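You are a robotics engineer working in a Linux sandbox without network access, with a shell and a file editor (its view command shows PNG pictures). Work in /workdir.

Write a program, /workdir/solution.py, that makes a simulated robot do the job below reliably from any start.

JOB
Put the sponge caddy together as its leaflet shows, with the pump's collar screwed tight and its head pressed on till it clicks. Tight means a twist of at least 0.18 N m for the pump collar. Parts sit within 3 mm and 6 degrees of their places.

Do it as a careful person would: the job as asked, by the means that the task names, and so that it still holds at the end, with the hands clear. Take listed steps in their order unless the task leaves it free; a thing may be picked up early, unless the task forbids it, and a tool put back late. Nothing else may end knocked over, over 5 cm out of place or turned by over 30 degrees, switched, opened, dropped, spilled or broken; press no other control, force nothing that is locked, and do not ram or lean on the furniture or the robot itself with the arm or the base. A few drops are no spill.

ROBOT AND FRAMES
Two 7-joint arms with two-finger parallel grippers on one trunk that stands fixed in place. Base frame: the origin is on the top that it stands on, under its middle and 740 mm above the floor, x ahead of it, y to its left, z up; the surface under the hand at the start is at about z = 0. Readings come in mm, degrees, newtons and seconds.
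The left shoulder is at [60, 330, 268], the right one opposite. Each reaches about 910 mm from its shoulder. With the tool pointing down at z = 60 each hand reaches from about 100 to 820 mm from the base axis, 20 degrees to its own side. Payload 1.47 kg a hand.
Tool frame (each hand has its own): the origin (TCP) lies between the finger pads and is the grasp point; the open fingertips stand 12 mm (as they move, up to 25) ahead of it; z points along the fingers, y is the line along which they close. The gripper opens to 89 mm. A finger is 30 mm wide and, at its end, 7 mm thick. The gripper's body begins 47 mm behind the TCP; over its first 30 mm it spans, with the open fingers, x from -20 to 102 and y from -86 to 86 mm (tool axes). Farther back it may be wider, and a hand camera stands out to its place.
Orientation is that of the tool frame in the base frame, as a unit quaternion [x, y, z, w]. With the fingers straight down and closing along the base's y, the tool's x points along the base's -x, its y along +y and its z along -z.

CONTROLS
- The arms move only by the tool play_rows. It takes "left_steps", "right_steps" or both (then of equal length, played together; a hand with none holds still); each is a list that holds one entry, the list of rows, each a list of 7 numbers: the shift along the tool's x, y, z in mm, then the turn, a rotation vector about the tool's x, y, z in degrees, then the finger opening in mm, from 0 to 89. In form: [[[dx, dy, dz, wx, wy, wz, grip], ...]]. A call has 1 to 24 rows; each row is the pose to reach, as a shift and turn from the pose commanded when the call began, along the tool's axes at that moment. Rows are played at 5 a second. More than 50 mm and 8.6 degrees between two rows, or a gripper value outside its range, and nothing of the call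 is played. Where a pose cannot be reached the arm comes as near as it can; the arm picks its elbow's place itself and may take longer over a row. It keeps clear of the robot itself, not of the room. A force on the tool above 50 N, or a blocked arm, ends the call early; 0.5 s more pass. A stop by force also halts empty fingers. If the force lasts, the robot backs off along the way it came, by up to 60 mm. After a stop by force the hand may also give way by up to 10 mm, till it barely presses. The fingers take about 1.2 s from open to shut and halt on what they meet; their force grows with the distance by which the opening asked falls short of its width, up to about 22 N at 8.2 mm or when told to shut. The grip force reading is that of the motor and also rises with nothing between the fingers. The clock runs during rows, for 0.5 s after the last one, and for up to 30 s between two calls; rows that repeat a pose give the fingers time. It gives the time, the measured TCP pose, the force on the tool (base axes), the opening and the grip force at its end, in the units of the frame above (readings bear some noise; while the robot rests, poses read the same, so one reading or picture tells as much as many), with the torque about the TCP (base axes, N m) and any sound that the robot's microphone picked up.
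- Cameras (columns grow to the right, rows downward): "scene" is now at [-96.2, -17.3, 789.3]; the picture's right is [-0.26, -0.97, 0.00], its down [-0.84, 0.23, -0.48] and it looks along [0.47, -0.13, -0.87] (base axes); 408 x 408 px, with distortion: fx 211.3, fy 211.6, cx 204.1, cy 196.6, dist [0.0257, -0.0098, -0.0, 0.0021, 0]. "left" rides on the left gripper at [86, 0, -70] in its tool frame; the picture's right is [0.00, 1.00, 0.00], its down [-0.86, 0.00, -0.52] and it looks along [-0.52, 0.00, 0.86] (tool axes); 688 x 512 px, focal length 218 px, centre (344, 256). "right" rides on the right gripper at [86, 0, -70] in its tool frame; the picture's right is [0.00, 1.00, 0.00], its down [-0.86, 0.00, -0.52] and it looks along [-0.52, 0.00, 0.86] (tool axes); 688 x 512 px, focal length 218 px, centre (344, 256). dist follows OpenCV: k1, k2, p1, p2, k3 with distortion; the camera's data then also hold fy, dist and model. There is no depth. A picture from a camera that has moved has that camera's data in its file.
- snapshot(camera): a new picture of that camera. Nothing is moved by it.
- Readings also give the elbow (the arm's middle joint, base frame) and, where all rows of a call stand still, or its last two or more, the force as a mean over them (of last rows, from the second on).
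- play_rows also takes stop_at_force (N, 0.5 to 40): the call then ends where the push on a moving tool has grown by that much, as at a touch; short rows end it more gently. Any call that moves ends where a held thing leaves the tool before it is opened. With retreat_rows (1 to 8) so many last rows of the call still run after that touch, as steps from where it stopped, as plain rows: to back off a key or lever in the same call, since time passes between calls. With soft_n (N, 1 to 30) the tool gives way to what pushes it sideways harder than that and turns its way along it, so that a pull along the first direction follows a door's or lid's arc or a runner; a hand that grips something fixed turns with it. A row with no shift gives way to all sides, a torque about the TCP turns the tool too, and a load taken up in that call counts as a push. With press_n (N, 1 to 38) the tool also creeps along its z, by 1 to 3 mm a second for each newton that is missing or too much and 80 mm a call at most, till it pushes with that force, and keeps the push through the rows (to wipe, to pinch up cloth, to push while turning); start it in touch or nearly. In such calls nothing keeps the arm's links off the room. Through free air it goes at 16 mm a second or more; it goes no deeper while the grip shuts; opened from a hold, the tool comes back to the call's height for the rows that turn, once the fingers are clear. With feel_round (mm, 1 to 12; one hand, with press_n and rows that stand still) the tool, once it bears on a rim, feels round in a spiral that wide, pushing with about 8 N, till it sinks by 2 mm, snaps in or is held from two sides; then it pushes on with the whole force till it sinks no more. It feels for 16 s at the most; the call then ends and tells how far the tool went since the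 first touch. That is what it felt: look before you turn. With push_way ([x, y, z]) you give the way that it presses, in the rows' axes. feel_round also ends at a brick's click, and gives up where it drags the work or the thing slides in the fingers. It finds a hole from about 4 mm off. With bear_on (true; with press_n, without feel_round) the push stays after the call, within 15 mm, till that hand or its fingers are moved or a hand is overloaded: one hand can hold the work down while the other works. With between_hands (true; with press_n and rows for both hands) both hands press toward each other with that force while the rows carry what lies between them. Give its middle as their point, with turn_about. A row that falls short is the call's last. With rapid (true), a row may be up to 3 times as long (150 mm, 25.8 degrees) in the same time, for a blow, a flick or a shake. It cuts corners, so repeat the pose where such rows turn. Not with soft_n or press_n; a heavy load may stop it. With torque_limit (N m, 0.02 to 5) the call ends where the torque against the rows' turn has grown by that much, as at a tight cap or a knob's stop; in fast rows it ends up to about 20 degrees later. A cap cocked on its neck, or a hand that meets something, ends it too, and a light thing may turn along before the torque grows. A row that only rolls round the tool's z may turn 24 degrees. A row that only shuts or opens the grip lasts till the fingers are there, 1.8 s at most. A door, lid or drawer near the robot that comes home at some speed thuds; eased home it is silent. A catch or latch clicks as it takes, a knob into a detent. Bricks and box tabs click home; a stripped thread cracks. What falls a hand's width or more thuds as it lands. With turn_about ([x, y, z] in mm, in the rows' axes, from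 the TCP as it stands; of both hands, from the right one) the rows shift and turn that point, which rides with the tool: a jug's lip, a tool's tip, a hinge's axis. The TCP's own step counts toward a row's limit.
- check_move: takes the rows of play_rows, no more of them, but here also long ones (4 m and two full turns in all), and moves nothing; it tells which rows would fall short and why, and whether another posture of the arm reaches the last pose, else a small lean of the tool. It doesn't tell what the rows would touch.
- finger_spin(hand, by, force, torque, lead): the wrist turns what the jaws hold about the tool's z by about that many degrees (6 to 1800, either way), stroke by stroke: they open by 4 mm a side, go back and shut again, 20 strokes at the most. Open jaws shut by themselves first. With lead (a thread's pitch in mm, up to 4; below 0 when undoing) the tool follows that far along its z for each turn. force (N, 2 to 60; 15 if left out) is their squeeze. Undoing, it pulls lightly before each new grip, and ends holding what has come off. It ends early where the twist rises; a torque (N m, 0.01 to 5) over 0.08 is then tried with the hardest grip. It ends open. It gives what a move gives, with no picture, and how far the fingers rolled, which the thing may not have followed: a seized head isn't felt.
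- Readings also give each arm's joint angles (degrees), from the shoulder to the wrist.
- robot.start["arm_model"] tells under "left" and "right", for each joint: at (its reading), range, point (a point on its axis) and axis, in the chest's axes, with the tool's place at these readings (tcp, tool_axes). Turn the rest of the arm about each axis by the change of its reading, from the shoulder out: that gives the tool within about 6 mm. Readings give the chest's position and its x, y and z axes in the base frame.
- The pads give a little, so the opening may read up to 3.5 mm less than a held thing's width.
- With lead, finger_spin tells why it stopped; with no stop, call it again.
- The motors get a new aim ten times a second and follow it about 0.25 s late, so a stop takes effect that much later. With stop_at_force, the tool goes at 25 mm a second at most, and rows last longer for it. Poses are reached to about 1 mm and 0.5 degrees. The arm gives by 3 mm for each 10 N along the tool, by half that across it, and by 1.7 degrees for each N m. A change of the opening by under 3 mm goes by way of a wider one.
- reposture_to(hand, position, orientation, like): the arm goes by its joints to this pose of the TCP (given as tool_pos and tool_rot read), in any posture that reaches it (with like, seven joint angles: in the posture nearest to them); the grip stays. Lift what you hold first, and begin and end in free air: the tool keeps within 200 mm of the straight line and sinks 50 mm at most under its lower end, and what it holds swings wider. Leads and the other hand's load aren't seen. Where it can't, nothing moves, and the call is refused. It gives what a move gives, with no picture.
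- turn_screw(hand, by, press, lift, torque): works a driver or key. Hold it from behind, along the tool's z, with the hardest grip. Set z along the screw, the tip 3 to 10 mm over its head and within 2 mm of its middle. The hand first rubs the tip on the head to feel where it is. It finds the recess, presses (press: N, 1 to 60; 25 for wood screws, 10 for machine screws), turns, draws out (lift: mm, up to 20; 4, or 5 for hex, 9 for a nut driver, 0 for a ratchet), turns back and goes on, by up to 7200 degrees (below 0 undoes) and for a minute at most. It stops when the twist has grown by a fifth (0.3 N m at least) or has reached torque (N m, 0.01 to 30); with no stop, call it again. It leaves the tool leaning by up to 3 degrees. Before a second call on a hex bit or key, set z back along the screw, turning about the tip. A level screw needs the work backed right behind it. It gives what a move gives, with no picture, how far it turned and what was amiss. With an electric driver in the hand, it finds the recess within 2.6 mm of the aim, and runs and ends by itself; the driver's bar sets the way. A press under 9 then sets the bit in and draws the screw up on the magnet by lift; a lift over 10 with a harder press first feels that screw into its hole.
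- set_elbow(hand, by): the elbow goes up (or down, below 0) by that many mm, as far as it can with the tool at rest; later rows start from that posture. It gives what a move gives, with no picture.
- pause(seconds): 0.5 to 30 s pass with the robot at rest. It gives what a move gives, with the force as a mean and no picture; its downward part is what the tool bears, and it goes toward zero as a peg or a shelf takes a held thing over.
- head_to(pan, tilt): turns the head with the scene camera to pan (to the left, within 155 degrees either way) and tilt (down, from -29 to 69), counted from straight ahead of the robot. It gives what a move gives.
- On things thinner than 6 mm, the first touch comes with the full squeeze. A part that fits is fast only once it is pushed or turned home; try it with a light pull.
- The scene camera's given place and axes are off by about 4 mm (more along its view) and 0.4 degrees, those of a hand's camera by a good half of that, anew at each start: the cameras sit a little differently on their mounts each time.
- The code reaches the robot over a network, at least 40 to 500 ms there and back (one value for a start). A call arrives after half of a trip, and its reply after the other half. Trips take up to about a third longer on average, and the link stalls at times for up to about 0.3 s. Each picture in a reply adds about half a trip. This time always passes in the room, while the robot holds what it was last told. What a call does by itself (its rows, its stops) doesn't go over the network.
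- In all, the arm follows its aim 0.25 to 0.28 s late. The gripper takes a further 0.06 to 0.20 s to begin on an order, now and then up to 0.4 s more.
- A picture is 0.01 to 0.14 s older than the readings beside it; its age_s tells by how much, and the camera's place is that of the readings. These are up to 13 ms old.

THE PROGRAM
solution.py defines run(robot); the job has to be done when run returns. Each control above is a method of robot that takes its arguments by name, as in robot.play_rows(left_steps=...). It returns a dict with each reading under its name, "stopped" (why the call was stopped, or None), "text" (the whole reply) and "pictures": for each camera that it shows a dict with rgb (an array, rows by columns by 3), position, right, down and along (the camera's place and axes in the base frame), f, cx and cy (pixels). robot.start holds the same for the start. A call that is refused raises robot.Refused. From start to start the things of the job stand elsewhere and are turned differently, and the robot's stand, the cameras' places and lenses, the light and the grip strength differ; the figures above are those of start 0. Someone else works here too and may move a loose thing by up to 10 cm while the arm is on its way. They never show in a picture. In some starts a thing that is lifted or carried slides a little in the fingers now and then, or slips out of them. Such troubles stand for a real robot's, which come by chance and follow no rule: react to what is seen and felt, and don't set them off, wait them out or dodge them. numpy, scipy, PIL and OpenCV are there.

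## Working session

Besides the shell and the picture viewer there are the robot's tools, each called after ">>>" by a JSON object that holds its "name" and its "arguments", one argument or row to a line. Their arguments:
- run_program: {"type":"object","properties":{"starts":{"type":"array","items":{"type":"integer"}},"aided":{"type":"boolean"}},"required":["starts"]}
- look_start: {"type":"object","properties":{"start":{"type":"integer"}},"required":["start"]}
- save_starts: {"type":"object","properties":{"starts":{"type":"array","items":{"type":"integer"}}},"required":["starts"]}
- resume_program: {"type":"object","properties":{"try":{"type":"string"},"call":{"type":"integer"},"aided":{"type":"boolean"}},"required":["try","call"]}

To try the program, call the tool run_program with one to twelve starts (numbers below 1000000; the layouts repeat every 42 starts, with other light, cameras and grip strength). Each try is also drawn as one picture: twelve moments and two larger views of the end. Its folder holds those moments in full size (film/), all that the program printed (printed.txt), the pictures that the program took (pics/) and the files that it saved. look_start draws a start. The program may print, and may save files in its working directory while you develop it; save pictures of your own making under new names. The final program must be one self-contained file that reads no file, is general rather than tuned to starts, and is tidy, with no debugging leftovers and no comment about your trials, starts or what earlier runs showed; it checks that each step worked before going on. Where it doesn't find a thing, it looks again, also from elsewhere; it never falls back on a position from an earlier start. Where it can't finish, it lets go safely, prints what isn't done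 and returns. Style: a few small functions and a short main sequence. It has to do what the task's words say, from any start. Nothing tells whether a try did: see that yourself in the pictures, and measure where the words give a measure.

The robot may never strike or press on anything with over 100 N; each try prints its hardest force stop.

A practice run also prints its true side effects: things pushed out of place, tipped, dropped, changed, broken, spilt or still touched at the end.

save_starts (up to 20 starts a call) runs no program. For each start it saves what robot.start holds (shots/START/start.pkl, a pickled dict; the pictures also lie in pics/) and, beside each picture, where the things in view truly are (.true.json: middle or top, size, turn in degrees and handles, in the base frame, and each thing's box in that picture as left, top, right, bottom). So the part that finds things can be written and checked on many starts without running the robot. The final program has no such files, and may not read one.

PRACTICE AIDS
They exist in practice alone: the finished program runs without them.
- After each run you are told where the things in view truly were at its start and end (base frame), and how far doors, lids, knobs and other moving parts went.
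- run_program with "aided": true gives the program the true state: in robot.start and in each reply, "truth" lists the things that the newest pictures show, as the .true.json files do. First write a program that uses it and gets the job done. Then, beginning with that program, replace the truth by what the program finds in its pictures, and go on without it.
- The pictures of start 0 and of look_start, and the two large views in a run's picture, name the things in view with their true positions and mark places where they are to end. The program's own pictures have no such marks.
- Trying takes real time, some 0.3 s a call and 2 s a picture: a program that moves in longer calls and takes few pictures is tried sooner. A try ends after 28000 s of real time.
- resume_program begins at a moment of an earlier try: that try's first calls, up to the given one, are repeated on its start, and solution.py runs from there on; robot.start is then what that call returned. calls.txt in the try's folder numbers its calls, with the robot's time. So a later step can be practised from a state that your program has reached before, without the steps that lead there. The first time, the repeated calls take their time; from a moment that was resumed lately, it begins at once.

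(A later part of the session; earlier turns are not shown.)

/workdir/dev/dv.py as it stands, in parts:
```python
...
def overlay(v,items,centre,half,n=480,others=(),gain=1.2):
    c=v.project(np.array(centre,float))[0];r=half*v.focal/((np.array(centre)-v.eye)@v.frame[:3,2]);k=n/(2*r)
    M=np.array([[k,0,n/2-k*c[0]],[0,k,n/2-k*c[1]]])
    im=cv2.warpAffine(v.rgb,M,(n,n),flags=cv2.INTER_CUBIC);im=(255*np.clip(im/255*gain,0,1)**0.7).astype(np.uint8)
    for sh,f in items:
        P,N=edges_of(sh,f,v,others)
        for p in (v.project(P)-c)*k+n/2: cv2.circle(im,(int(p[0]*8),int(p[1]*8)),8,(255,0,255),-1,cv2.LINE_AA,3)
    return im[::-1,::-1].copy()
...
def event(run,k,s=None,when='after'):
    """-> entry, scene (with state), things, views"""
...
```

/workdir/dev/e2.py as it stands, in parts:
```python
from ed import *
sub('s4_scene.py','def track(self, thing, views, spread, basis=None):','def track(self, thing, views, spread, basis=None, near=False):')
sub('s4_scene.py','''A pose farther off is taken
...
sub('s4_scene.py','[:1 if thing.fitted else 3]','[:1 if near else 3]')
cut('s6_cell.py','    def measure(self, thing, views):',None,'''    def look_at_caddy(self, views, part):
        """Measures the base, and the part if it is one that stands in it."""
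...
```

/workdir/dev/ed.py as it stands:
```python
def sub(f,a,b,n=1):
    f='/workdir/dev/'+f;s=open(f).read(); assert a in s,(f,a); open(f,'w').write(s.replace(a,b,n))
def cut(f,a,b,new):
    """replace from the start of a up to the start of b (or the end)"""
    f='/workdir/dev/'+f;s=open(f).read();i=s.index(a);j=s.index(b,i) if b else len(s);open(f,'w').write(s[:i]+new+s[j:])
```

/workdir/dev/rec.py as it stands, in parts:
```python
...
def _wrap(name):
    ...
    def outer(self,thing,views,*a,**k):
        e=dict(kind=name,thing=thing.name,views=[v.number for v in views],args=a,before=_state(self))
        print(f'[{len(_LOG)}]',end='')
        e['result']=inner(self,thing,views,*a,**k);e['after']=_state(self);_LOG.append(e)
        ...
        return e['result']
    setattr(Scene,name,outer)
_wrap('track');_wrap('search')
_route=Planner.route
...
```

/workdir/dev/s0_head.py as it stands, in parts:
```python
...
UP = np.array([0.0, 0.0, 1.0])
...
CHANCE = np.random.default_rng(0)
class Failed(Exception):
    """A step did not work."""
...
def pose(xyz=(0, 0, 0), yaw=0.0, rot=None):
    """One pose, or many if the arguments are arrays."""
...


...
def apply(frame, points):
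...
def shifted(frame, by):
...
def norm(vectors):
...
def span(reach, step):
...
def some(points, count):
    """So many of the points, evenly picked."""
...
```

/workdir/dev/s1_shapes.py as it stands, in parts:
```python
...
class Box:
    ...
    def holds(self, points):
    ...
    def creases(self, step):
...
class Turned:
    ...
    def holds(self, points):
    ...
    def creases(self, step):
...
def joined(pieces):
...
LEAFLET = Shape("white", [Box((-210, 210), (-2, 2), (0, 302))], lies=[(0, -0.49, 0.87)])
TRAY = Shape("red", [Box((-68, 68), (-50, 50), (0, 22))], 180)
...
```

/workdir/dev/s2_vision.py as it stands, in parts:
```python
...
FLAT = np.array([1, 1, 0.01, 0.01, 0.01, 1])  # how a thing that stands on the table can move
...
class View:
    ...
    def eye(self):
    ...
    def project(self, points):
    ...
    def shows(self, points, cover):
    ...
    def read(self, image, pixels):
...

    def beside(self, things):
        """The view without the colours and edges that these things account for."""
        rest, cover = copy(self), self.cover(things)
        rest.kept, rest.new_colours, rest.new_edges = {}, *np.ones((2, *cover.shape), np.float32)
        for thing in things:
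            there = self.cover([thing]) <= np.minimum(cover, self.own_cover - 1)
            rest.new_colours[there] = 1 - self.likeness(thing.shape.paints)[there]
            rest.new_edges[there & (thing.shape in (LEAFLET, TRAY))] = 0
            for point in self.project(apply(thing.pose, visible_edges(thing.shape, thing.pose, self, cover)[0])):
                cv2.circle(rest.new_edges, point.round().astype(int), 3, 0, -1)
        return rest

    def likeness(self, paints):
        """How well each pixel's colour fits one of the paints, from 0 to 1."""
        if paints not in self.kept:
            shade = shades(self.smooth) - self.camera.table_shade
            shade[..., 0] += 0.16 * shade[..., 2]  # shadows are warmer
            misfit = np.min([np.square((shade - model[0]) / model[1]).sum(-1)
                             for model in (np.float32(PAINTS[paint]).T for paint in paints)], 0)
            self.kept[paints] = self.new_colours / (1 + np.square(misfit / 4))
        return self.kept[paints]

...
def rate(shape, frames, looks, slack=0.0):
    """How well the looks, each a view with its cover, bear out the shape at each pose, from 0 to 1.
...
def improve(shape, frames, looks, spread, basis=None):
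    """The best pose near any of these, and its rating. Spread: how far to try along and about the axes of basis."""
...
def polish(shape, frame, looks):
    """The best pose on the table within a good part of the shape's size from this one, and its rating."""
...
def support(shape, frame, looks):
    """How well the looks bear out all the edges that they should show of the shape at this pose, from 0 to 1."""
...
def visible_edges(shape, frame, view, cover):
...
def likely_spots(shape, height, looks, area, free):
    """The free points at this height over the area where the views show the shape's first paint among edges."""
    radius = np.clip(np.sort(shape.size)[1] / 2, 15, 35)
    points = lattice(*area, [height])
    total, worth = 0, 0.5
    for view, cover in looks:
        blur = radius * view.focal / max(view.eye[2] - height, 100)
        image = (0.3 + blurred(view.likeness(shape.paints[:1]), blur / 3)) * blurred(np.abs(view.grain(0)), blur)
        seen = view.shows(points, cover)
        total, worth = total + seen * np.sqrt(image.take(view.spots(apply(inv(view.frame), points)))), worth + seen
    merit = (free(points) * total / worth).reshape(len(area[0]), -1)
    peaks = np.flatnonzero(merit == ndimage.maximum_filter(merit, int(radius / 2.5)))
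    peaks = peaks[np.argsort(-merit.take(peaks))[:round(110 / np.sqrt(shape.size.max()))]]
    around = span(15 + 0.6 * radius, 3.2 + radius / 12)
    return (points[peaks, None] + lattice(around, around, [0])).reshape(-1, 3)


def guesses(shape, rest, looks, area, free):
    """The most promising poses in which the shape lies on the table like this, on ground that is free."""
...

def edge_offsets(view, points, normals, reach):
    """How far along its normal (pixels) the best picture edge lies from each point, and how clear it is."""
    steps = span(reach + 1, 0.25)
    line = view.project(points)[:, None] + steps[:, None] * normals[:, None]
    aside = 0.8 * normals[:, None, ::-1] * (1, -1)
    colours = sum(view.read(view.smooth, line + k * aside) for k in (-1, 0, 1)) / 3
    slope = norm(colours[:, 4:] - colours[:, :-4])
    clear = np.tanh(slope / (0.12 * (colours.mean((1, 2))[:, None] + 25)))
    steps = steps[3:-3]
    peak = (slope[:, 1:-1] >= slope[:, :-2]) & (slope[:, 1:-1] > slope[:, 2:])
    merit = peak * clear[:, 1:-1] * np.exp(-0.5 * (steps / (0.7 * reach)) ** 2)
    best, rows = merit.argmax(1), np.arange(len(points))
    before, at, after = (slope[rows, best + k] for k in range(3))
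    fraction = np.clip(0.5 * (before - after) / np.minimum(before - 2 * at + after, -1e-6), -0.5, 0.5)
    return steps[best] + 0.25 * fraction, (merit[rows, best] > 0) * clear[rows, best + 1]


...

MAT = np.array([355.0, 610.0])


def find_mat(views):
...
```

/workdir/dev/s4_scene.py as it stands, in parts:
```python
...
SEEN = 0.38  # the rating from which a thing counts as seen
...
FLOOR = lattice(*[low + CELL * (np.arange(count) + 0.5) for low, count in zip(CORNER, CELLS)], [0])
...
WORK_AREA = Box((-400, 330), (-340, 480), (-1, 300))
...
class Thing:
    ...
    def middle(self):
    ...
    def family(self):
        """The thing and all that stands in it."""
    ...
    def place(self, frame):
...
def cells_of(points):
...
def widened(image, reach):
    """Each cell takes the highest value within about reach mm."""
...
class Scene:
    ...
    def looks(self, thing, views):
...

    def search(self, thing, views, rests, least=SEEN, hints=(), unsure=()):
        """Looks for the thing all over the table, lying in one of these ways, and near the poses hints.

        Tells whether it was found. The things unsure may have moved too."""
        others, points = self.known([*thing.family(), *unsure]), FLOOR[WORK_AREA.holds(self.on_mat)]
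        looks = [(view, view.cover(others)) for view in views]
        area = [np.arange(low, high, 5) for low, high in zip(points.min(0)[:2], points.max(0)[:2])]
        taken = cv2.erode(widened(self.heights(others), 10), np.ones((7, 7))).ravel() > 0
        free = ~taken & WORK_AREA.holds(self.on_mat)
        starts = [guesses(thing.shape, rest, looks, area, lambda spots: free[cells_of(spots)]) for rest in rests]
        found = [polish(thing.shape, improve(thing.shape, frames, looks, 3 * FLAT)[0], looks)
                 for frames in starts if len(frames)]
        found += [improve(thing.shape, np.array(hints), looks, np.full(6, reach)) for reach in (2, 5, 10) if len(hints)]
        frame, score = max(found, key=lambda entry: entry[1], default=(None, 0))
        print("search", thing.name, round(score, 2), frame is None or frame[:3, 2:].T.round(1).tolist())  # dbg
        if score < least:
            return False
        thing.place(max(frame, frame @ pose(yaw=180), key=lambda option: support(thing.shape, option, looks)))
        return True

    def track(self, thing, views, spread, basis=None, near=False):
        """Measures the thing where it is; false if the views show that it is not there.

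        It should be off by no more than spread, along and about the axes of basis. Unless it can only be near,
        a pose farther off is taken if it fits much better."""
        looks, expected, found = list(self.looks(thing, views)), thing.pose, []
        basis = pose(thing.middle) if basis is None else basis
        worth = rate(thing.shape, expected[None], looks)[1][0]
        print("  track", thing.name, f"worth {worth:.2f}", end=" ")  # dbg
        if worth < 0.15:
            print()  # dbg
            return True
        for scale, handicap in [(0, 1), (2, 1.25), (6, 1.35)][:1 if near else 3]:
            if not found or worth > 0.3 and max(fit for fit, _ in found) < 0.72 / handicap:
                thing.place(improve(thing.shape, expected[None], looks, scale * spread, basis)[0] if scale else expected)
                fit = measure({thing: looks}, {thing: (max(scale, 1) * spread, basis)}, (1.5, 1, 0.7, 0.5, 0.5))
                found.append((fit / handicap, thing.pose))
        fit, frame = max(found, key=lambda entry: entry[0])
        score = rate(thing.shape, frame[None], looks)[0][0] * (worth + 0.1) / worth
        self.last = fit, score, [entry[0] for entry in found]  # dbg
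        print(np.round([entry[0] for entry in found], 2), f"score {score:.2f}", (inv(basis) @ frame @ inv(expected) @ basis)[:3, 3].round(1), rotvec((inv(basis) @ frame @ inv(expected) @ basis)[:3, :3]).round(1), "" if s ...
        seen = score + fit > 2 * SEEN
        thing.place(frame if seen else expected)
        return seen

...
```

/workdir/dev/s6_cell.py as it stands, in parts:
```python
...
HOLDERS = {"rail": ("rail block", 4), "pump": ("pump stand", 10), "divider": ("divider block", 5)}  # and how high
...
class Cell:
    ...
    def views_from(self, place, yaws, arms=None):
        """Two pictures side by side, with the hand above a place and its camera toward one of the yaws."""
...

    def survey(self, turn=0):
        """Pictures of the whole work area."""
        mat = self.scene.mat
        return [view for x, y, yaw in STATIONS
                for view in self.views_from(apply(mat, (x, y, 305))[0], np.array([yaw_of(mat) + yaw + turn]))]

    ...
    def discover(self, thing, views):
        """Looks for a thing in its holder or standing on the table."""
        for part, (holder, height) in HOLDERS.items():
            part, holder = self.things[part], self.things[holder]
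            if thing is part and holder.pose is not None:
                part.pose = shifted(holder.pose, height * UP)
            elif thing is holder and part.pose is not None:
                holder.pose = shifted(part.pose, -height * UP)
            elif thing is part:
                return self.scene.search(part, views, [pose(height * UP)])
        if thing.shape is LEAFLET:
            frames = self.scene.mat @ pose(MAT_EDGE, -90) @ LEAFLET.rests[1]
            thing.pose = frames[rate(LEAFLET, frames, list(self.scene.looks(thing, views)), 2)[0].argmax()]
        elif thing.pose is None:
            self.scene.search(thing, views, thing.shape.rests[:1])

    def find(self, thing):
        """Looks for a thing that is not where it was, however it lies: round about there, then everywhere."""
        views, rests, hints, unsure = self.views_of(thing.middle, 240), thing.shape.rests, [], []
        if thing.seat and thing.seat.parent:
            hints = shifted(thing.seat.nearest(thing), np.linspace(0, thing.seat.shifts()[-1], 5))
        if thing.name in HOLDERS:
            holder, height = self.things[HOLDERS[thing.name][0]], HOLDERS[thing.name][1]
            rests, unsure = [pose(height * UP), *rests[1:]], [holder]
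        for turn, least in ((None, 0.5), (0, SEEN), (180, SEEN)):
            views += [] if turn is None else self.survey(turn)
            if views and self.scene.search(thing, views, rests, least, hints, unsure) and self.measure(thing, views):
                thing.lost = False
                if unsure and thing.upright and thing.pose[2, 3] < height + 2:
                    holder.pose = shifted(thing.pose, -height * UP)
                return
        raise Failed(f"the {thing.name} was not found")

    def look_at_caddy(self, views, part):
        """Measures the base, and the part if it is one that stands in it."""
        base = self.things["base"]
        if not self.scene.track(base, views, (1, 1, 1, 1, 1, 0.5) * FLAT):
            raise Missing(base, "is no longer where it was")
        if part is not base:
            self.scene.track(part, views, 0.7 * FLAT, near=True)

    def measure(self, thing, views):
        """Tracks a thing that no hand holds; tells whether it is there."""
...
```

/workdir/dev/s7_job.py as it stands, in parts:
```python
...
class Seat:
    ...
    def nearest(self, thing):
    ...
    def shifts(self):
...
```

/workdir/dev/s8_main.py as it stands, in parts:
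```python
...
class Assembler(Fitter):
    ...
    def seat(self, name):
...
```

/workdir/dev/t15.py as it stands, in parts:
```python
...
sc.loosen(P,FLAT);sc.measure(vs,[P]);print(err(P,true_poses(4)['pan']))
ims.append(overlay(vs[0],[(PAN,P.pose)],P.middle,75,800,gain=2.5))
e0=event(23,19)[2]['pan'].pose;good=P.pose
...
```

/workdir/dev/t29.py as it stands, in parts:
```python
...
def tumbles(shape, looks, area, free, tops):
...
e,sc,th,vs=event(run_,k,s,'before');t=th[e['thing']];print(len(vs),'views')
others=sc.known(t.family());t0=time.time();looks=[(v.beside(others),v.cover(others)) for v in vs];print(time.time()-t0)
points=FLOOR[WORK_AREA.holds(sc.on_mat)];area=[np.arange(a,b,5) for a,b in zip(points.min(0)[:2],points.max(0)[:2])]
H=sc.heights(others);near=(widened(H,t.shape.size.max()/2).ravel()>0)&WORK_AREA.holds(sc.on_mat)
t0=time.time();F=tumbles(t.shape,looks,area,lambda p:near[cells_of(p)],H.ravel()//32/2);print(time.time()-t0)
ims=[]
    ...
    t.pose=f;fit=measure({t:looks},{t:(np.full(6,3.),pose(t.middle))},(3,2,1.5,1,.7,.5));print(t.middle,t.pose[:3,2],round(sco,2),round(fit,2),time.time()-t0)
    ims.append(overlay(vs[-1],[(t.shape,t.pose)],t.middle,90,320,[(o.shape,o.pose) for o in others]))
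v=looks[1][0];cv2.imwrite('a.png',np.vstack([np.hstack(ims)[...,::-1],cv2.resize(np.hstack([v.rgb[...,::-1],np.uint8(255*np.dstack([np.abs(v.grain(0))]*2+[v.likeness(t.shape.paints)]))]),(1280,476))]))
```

View /workdir/dev/a.png

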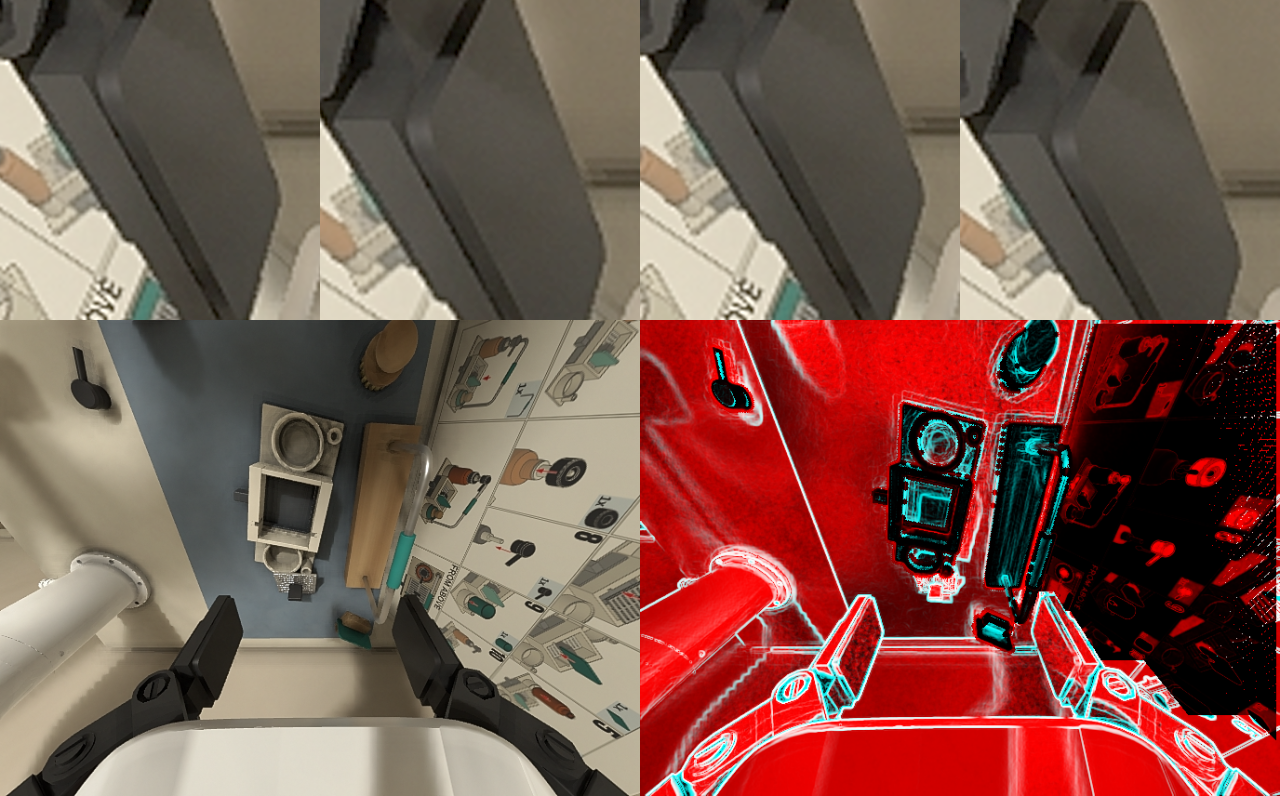

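```bash
cd /workdir/dev; python3 - <<'EOF'
from ed import *
cut('s2_vision.py','    def beside(self','    def likeness','''    def beside(self, things, lines):
        """The view without the colours and edges that these things, and the lines through these points, account for."""
        rest, cover, known = copy(self), self.cover(things), [lines[self.shows(lines, self.own_cover)]]
        rest.kept, rest.new_colours, rest.new_edges = {}, *np.ones((2, *cover.shape), np.float32)
        for thing in things:
            there = self.cover([thing]) <= np.minimum(cover, self.own_cover - 1)
            rest.new_colours[there] = 1 - self.likeness(thing.shape.paints)[there]
            rest.new_edges[there & (thing.shape in (LEAFLET, TRAY))] = 0
            known.append(apply(thing.pose, visible_edges(thing.shape, thing.pose, self, cover)[0]))
        for point in self.project(np.vstack(known)).round().astype(int):
            cv2.circle(rest.new_edges, point, 3, 0, -1)
        return rest

''')
s=open('t29.py').read().replace("v.beside(others)","v.beside(others,apply(sc.mat,joined(Box((-177,177),(-305,305),(0,0.1)).creases(2))[0]))")
s=s.replace("&WORK_AREA.holds(sc.on_mat)\n","&WORK_AREA.holds(sc.on_mat)&(norm((FLOOR-t.middle)[:,:2])<200)\n")
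s=s.replace("v=looks[1][0];cv2.imwrite('a.png',np.vstack([np.hstack(ims)[...,::-1],","cv2.imwrite('a.png',np.hstack(ims)[...,::-1])#").replace("overlay(vs[-1]","overlay(vs[0]")
open('t29.py','w').write(s)
EOF
python3 t29.py 10 29 100 29;python3 t29.py 10 29 100 27;python3 t29.py 10 29 100 32
```

```text
10 views
3.2686800956726074
11.300740957260132
[ 406.02 -328.99   34.05] [-0.05 -0.49  0.87] 0.5 0.6 11.850919723510742
[ 407.58 -313.79   10.61] [ 0.05  0.53 -0.85] 0.42 0.51 12.297277450561523
[ 406.04 -328.99   34.  ] [-0.05 -0.5   0.87] 0.49 0.59 12.800796031951904
[690.58 175.54 273.79] [ 0.93 -0.29  0.22] 0.36 0.65 13.108383178710938
2 views
0.9977777004241943
2.9175920486450195
[ 406.97 -328.31   34.  ] [-0.02 -0.52  0.85] 0.51 0.59 3.147334575653076
[ 429.47 -304.07   35.37] [-0.61  0.56 -0.57] 0.4 0.38 3.3123509883880615
[ 406.27 -325.34   38.43] [-0.07 -0.49  0.87] 0.47 0.52 3.480409860610962
[ 409.56 -305.79   16.64] [ 0.13  0.6  -0.79] 0.42 0.57 3.6446290016174316
2 views
1.1254055500030518
3.431215763092041
[ 407.69 -319.47   12.83] [ 0.04  0.68 -0.73] 0.57 0.53 3.634085178375244
[ 406.8  -329.61   38.4 ] [-0.06 -0.84  0.55] 0.51 0.51 3.8024280071258545
[727.76 112.78  24.74] [-0.07 -0.54 -0.84] 0.46 0.32 3.963275909423828
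[669.   132.18  12.48] [ 0.  -0.6 -0.8] 0.49 0.39 4.1296021938323975
```

```bash
cd /workdir/dev; python3 - <<'EOF'
from ed import *
sub('s2_vision.py','''    peaks = np.flatnonzero(merit == ndimage.maximum_filter(merit, int(radius / 2.5)))
''','''    peaks = np.flatnonzero(merit == ndimage.maximum_filter(merit, int(radius / 2.5)).clip(1e-6))
''')
sub('s2_vision.py','''def edge_offsets(''','''def tumbles(shape, looks, area, near, sunk):
    """The most promising poses in which the shape lies any way up on or against the things that it is near.

    sunk tells how far a shape at a pose has to rise to lie on them."""
    spots, frames = np.vstack([likely_spots(shape, height, looks, area, near) for height in (20, 60)]), []
    for _ in range(20 if len(spots) else 0):
        tried = pose(CHANCE.choice(spots, 5000), rot=Rotation.random(5000, CHANCE).as_matrix()) @ pose(-shape.mark)
        frames += list(shifted(tried, sunk(shape, tried)[:, None] * UP))
    frames = np.reshape(frames, (-1, 4, 4))
    return frames[np.argsort(-rate(shape, frames, looks, 4)[0])[:48]]


def edge_offsets(''')
cut('s4_scene.py','    def search(self','    def track(self','''    def ground(self, others):
        """The axes of a lattice over the work area, and a test of points for lying on it but not on these things."""
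        inside = WORK_AREA.holds(self.on_mat)
        free = inside & (cv2.erode(widened(self.heights(others), 10), np.ones((7, 7))).ravel() == 0)
        area = [np.arange(low, high, 5) for low, high in zip(FLOOR[inside].min(0)[:2], FLOOR[inside].max(0)[:2])]
        return area, lambda points: free[cells_of(points)]

    def on_table(self, shape, rests, looks, others):
        """The best pose and its rating for each of the ways in which a shape can lie on the free table."""
        starts = [guesses(shape, rest, looks, *self.ground(others)) for rest in rests]
        found = [polish(shape, improve(shape, frames, looks, 3 * FLAT)[0], looks) for frames in starts if len(frames)]
        return [(max(frame, frame @ pose(yaw=180), key=lambda option: support(shape, option, looks)), score)
                for frame, score in found]

    def on_things(self, thing, looks, others):
        """Likely poses on or against the other things near where the thing was last."""
        shape, heights = thing.shape, self.heights(others)
        tops = cv2.erode(heights, np.ones((3, 3))).ravel() // 32 / 2
        near = (widened(heights, shape.size.max() / 2).ravel() > 0) & (norm((FLOOR - thing.middle)[:, :2]) < 220)

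        def sunk(shape, frames):
            points = apply(frames, some(shape.hull, 100))
            return (tops[cells_of(points)] - points[..., 2]).max(-1)

        starts = tumbles(shape, looks, self.ground(others)[0], lambda points: near[cells_of(points)], sunk)
        for first in range(len(starts) // 8):
            frame = improve(shape, starts[first::6], looks, np.repeat([5, 10], 3))[0]
            frame = improve(shape, frame[None], looks, np.repeat([3, 5], 3))[0]
            if abs(sunk(shape, frame)) < 6:
                yield frame

    def search(self, thing, views, rest):
        """Looks for the thing all over the table, standing like this."""
        others = self.known()
        for frame, score in self.on_table(thing.shape, [rest], list(self.looks(thing, views)), others):
            print("search", thing.name, round(score, 2), frame[:3, 2:].T.round(1).tolist())  # dbg
            thing.pose = frame if score > SEEN else None

    def recover(self, thing, views, rests, hints, unsure):
        """Puts a lost thing where the views best show it, however it lies; tells how well they do, from 0 to 1.

        It is also looked for near the poses hints. The things unsure may have moved too."""
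        shape, others, last = thing.shape, self.known([*thing.family(), *unsure]), thing.pose
        looks = [(view, view.cover(others)) for view in views]
        news = [(view.beside(others, apply(self.mat, MAT_OUTLINE)), cover) for view, cover in looks]
        tried = [(frame, 2 * FLAT, 0) for frame, _ in self.on_table(shape, rests, news, others)]
        tried += [(improve(shape, np.array(hints), looks, np.full(6, reach))[0], np.ones(6), 0.02) for reach in (2, 5, 10) if len(hints)]
        tried += [(frame, np.full(6, 3), 0.03) for frame in (self.on_things(thing, news, others) if shape.lies else ())]
        found = [(0, last)]
        for frame, spread, handicap in tried:
            thing.place(frame)
            fit = measure({thing: looks}, {thing: (spread, pose(thing.middle))}, (3, 2, 1.5, 1, 0.7, 0.5))
            scores = [rate(shape, thing.pose[None], seen)[0][0] for seen in (looks, news)]
            found.append(((2 * fit + sum(scores)) / 4 - handicap, thing.pose))
            print("   ", thing.name, f"{found[-1][0]:.2f} fit {fit:.2f}", np.round(scores, 2), handicap, thing.middle.round(), thing.pose[:3, 2].round(2))  # dbg
        merit, frame = max(found, key=lambda entry: entry[0])
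        thing.place(frame if merit > SEEN else last)
        return merit

''')
sub('s2_vision.py','''MAT = np.array([355.0, 610.0])
''','''MAT = np.array([355.0, 610.0])
MAT_OUTLINE = joined(Box(*np.outer(MAT, (-0.5, 0.5)), (0, 0.1)).creases(2))[0]
''')
sub('s6_cell.py','self.scene.search(part, views, [pose(height * UP)])','self.scene.search(part, views, pose(height * UP))')
sub('s6_cell.py','self.scene.search(thing, views, thing.shape.rests[:1])','self.scene.search(thing, views, np.eye(4))')
cut('s6_cell.py','    def find(self, thing):','    def look_at_caddy','''    def find(self, thing):
        """Looks for a thing that is not where it was, however it lies: round about there, then everywhere."""
        views, rests, hints, unsure = [], thing.shape.rests, [], []
        if thing.seat and thing.seat.parent:
            hints = shifted(thing.seat.nearest(thing), np.linspace(0, thing.seat.shifts()[-1], 5))
        if thing.name in HOLDERS:
            holder, height = self.things[HOLDERS[thing.name][0]], HOLDERS[thing.name][1]
            rests, unsure = [pose(height * UP), *rests[1:]], [holder]
        for turn in (None, 0, None, 180):
            views = views[-8:] + (self.views_round(thing.middle) if turn is None else self.survey(turn))
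            if self.scene.recover(thing, views, rests, hints, unsure) > (0.48 if len(views) < 8 else SEEN):
                thing.lost = False
                if unsure and thing.upright and thing.pose[2, 3] < height + 2:
                    holder.pose = shifted(thing.pose, -height * UP)
                return
        raise Failed(f"the {thing.name} was not found")

''')
sub('s6_cell.py','''    def survey(self''','''    def views_round(self, point):
        return [view for yaw in (0, 120, 240) for view in self.views_from(np.append(point[:2], 220), yaw + span(40, 20))]

    def survey(self''')
sub('rec.py',"_wrap('track');_wrap('search')","_wrap('track');_wrap('search');_wrap('recover')")
EOF
cat > t30.py <<'EOF'
"""recover() on recorded search events: run start event [more events whose views are added]"""
import os
os.environ['OMP_NUM_THREADS']=os.environ['OPENBLAS_NUM_THREADS']='1'
from dv import *
def go(run_,s,k,*more):
    e,sc,th,vs=event(run_,k,s,'before');t=th[e['thing']]
    for m in more: vs+=event(run_,m,s,'before')[3]
    a=e['args'];rests,hints,unsure=(a if e['kind']=='recover' else (a[0],a[2],a[3]))
    t0=time.time();m=sc.recover(t,vs,rests,hints,[th[u.name] for u in unsure]);print(run_,s,k,len(vs),'views ->',round(m,2),t.middle,round(time.time()-t0),'s')
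    return [overlay(v,[(t.shape,t.pose)],t.middle,max(60,t.shape.size.max()*.8),320,[(o.shape,o.pose) for o in sc.known([t])]) for v in (vs[0],vs[-1])]
ims=[im for a in sys.argv[1:] for im in go(*map(int,a.split(',')))]
while len(ims)%4: ims.append(ims[0]*0)
cv2.imwrite('a.png',np.vstack([np.hstack(ims[i:i+4]) for i in range(0,len(ims),4)])[...,::-1])
EOF
grep -n "search" ../runs/02[3-9]*/printed.txt ../runs/03*/printed.txt | grep -v ':\[\?[0-9]\]\|:\[1[0-2]\]' | grep '\[[0-9]*\]search' | cut -c9-110
```

```text
023_start4/printed.txt:67:[29]search pan 0.3 [[-0.0, 0.1, -1.0], [523.4, -387.3, 18.5]]
023_start4/printed.txt:68:[30]search pan 0.24 [[0.0, 0.1, -1.0], [525.2, -387.2, 18.6]]
023_start4/printed.txt:70:[31]search pan 0.33 [[0.0, -0.0, 1.0], [520.1, -392.4, -0.1]]
023_start4/printed.txt:71:[32]search pan 0.3 [[0.0, 0.0, 1.0], [515.6, -65.5, 0.0]]
023_start4/printed.txt:73:[33]search pan 0.36 [[0.1, -0.1, -1.0], [459.4, -268.1, 18.5]]
023_start4/printed.txt:74:[34]search pan 0.31 [[-0.0, 0.0, 1.0], [532.9, -66.1, 0.0]]
023_start4/printed.txt:76:[35]search pan 0.33 [[0.0, 0.0, 1.0], [528.2, -62.9, 0.0]]
023_start4/printed.txt:77:[36]search pan 0.3 [[-0.0, -0.0, 1.0], [529.1, -68.4, 0.0]]
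023_start4/printed.txt:79:[37]search pan 0.38 [[0.0, 0.1, -1.0], [556.0, 99.5, 18.5]]
023_start4/printed.txt:80:[38]search pan 0.31 [[0.0, -0.0, 1.0], [533.7, -65.1, -0.1]]
023_start4/printed.txt:82:[39]search pan 0.3 [[0.0, -0.1, -1.0], [414.1, 166.4, 18.5]]
023_start4/printed.txt:83:[40]search pan 0.3 [[0.0, -0.0, 1.0], [532.3, -66.4, -0.0]]
025_start9/printed.txt:23:[14]search base 0.66 [[-0.0, 0.0, 1.0], [372.3, -202.3, -0.0]]
025_start9/printed.txt:32:[18]search base 0.59 [[0.0, 0.0, 1.0], [309.9, -232.9, -0.0]]
026_start21/printed.txt:25:[14]search pan 0.63 [[-0.0, 0.0, 1.0], [206.3, -396.7, 0.1]]
026_start21/printed.txt:285:[167]search rail 0.31 [[0.1, -1.0, 0.0], [317.0, 260.1, 4.1]]
026_start21/printed.txt:286:[168]search rail 0.31 [[-0.1, -1.0, 0.0], [320.4, 259.5, 4.2]]
026_start21/printed.txt:288:[169]search rail 0.34 [[1.0, 0.0, 0.0], [436.3, -299.8, 4.2]]
026_start21/printed.txt:289:[170]search rail 0.31 [[0.0, -1.0, 0.0], [317.7, 263.2, 4.2]]
026_start21/printed.txt:291:[171]search rail 0.38 [[0.0, -1.0, 0.0], [319.8, 262.2, 4.2]]
026_start21/printed.txt:292:[172]search rail 0.33 [[0.1, -1.0, 0.0], [312.8, 264.9, 4.1]]
026_start21/printed.txt:294:[173]search rail 0.29 [[0.2, -1.0, 0.0], [299.8, 248.5, 4.2]]
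026_start21/printed.txt:295:[174]search rail 0.29 [[-0.0, -1.0, 0.0], [318.3, 262.4, 4.2]]
026_start21/printed.txt:297:[175]search rail 0.33 [[-0.1, -1.0, 0.0], [321.2, 251.1, 4.1]]
026_start21/printed.txt:298:[176]search rail 0.29 [[-0.1, -1.0, 0.0], [322.0, 259.7, 4.2]]
026_start9/printed.txt:24:[14]search base 0.63 [[0.0, 0.0, 1.0], [367.1, -212.5, 0.0]]
029_start100/printed.txt:49:[27]search grid 0.55 [[0.1, 0.0, 1.0], [403.8, -185.0, 25.5]]
029_start100/printed.txt:51:[29]search grid 0.49 [[0.0, -0.0, 1.0], [406.1, -181.4, 50.4]]
029_start100/printed.txt:56:[32]search grid 0.63 [[0.0, 0.6, -0.8], [406.9, -318.2, 29.2]]
029_start100/printed.txt:75:[41]search grid 0.61 [[-0.0, -0.0, 1.0], [249.8, -240.7, 0.0]]
029_start100/printed.txt:81:[44]search grid 0.66 [[-0.0, -0.0, 1.0], [247.4, -238.8, -0.0]]
031_start104/printed.txt:81:[23]search pan 0.61 [[0.0, -0.0, 1.0], [146.2, -391.8, -0.1]]
```

```bash
cd /workdir; ls; ls dev | head -100; wc -l dev/s*.py
```

```text
dev
pics
runs
shots
solution.py
start0
a.png
am27.py
cal27.pkl
cam.py
col.pkl
col.py
ds.py
ds_24_21.pkl
ds_24_9.pkl
dv.py
e1.py
e2.py
ed.py
fake.py
kin0.py
kin1.py
kin_t.py
leaf.png
lib0.py
mk.sh
mk0.sh
off.py
offall.sh
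old_s1.txt
old_s2.txt
old_s2_stereo.txt
old_s4.txt
p1.py
p2.py
p3.py
p4.py
p5.py
p6.py
p7.py
pl0.png
pl1.png
pl2.png
plan.py
pr.sh
rec.py
res.py
s0_head.py
s1_shapes.py
s2_vision.py
s3_arm.py
s4_scene.py
s5_plan.py
s6_cell.py
s7_job.py
s8_main.py
sc0.png
sc1.png
sc2.png
sc3.png
t1.py
t10.py
t11.py
t12.py
t13.py
t14.py
t15.py
t16.py
t17.py
t18.py
t19.py
t2.py
t20.py
t21.py
t22.py
t23.py
t24.py
t25.py
t26.py
t27.py
t28.py
t29.py
t3.py
t30.py
t4.py
t5.py
t6.py
t7.py
t8.py
t9.py
tr.py
truth.txt
why.py
   143 dev/s0_head.py
   261 dev/s1_shapes.py
   304 dev/s2_vision.py
   165 dev/s3_arm.py
   239 dev/s4_scene.py
   201 dev/s5_plan.py
   193 dev/s6_cell.py
   365 dev/s7_job.py
   178 dev/s8_main.py
  2049 total
```

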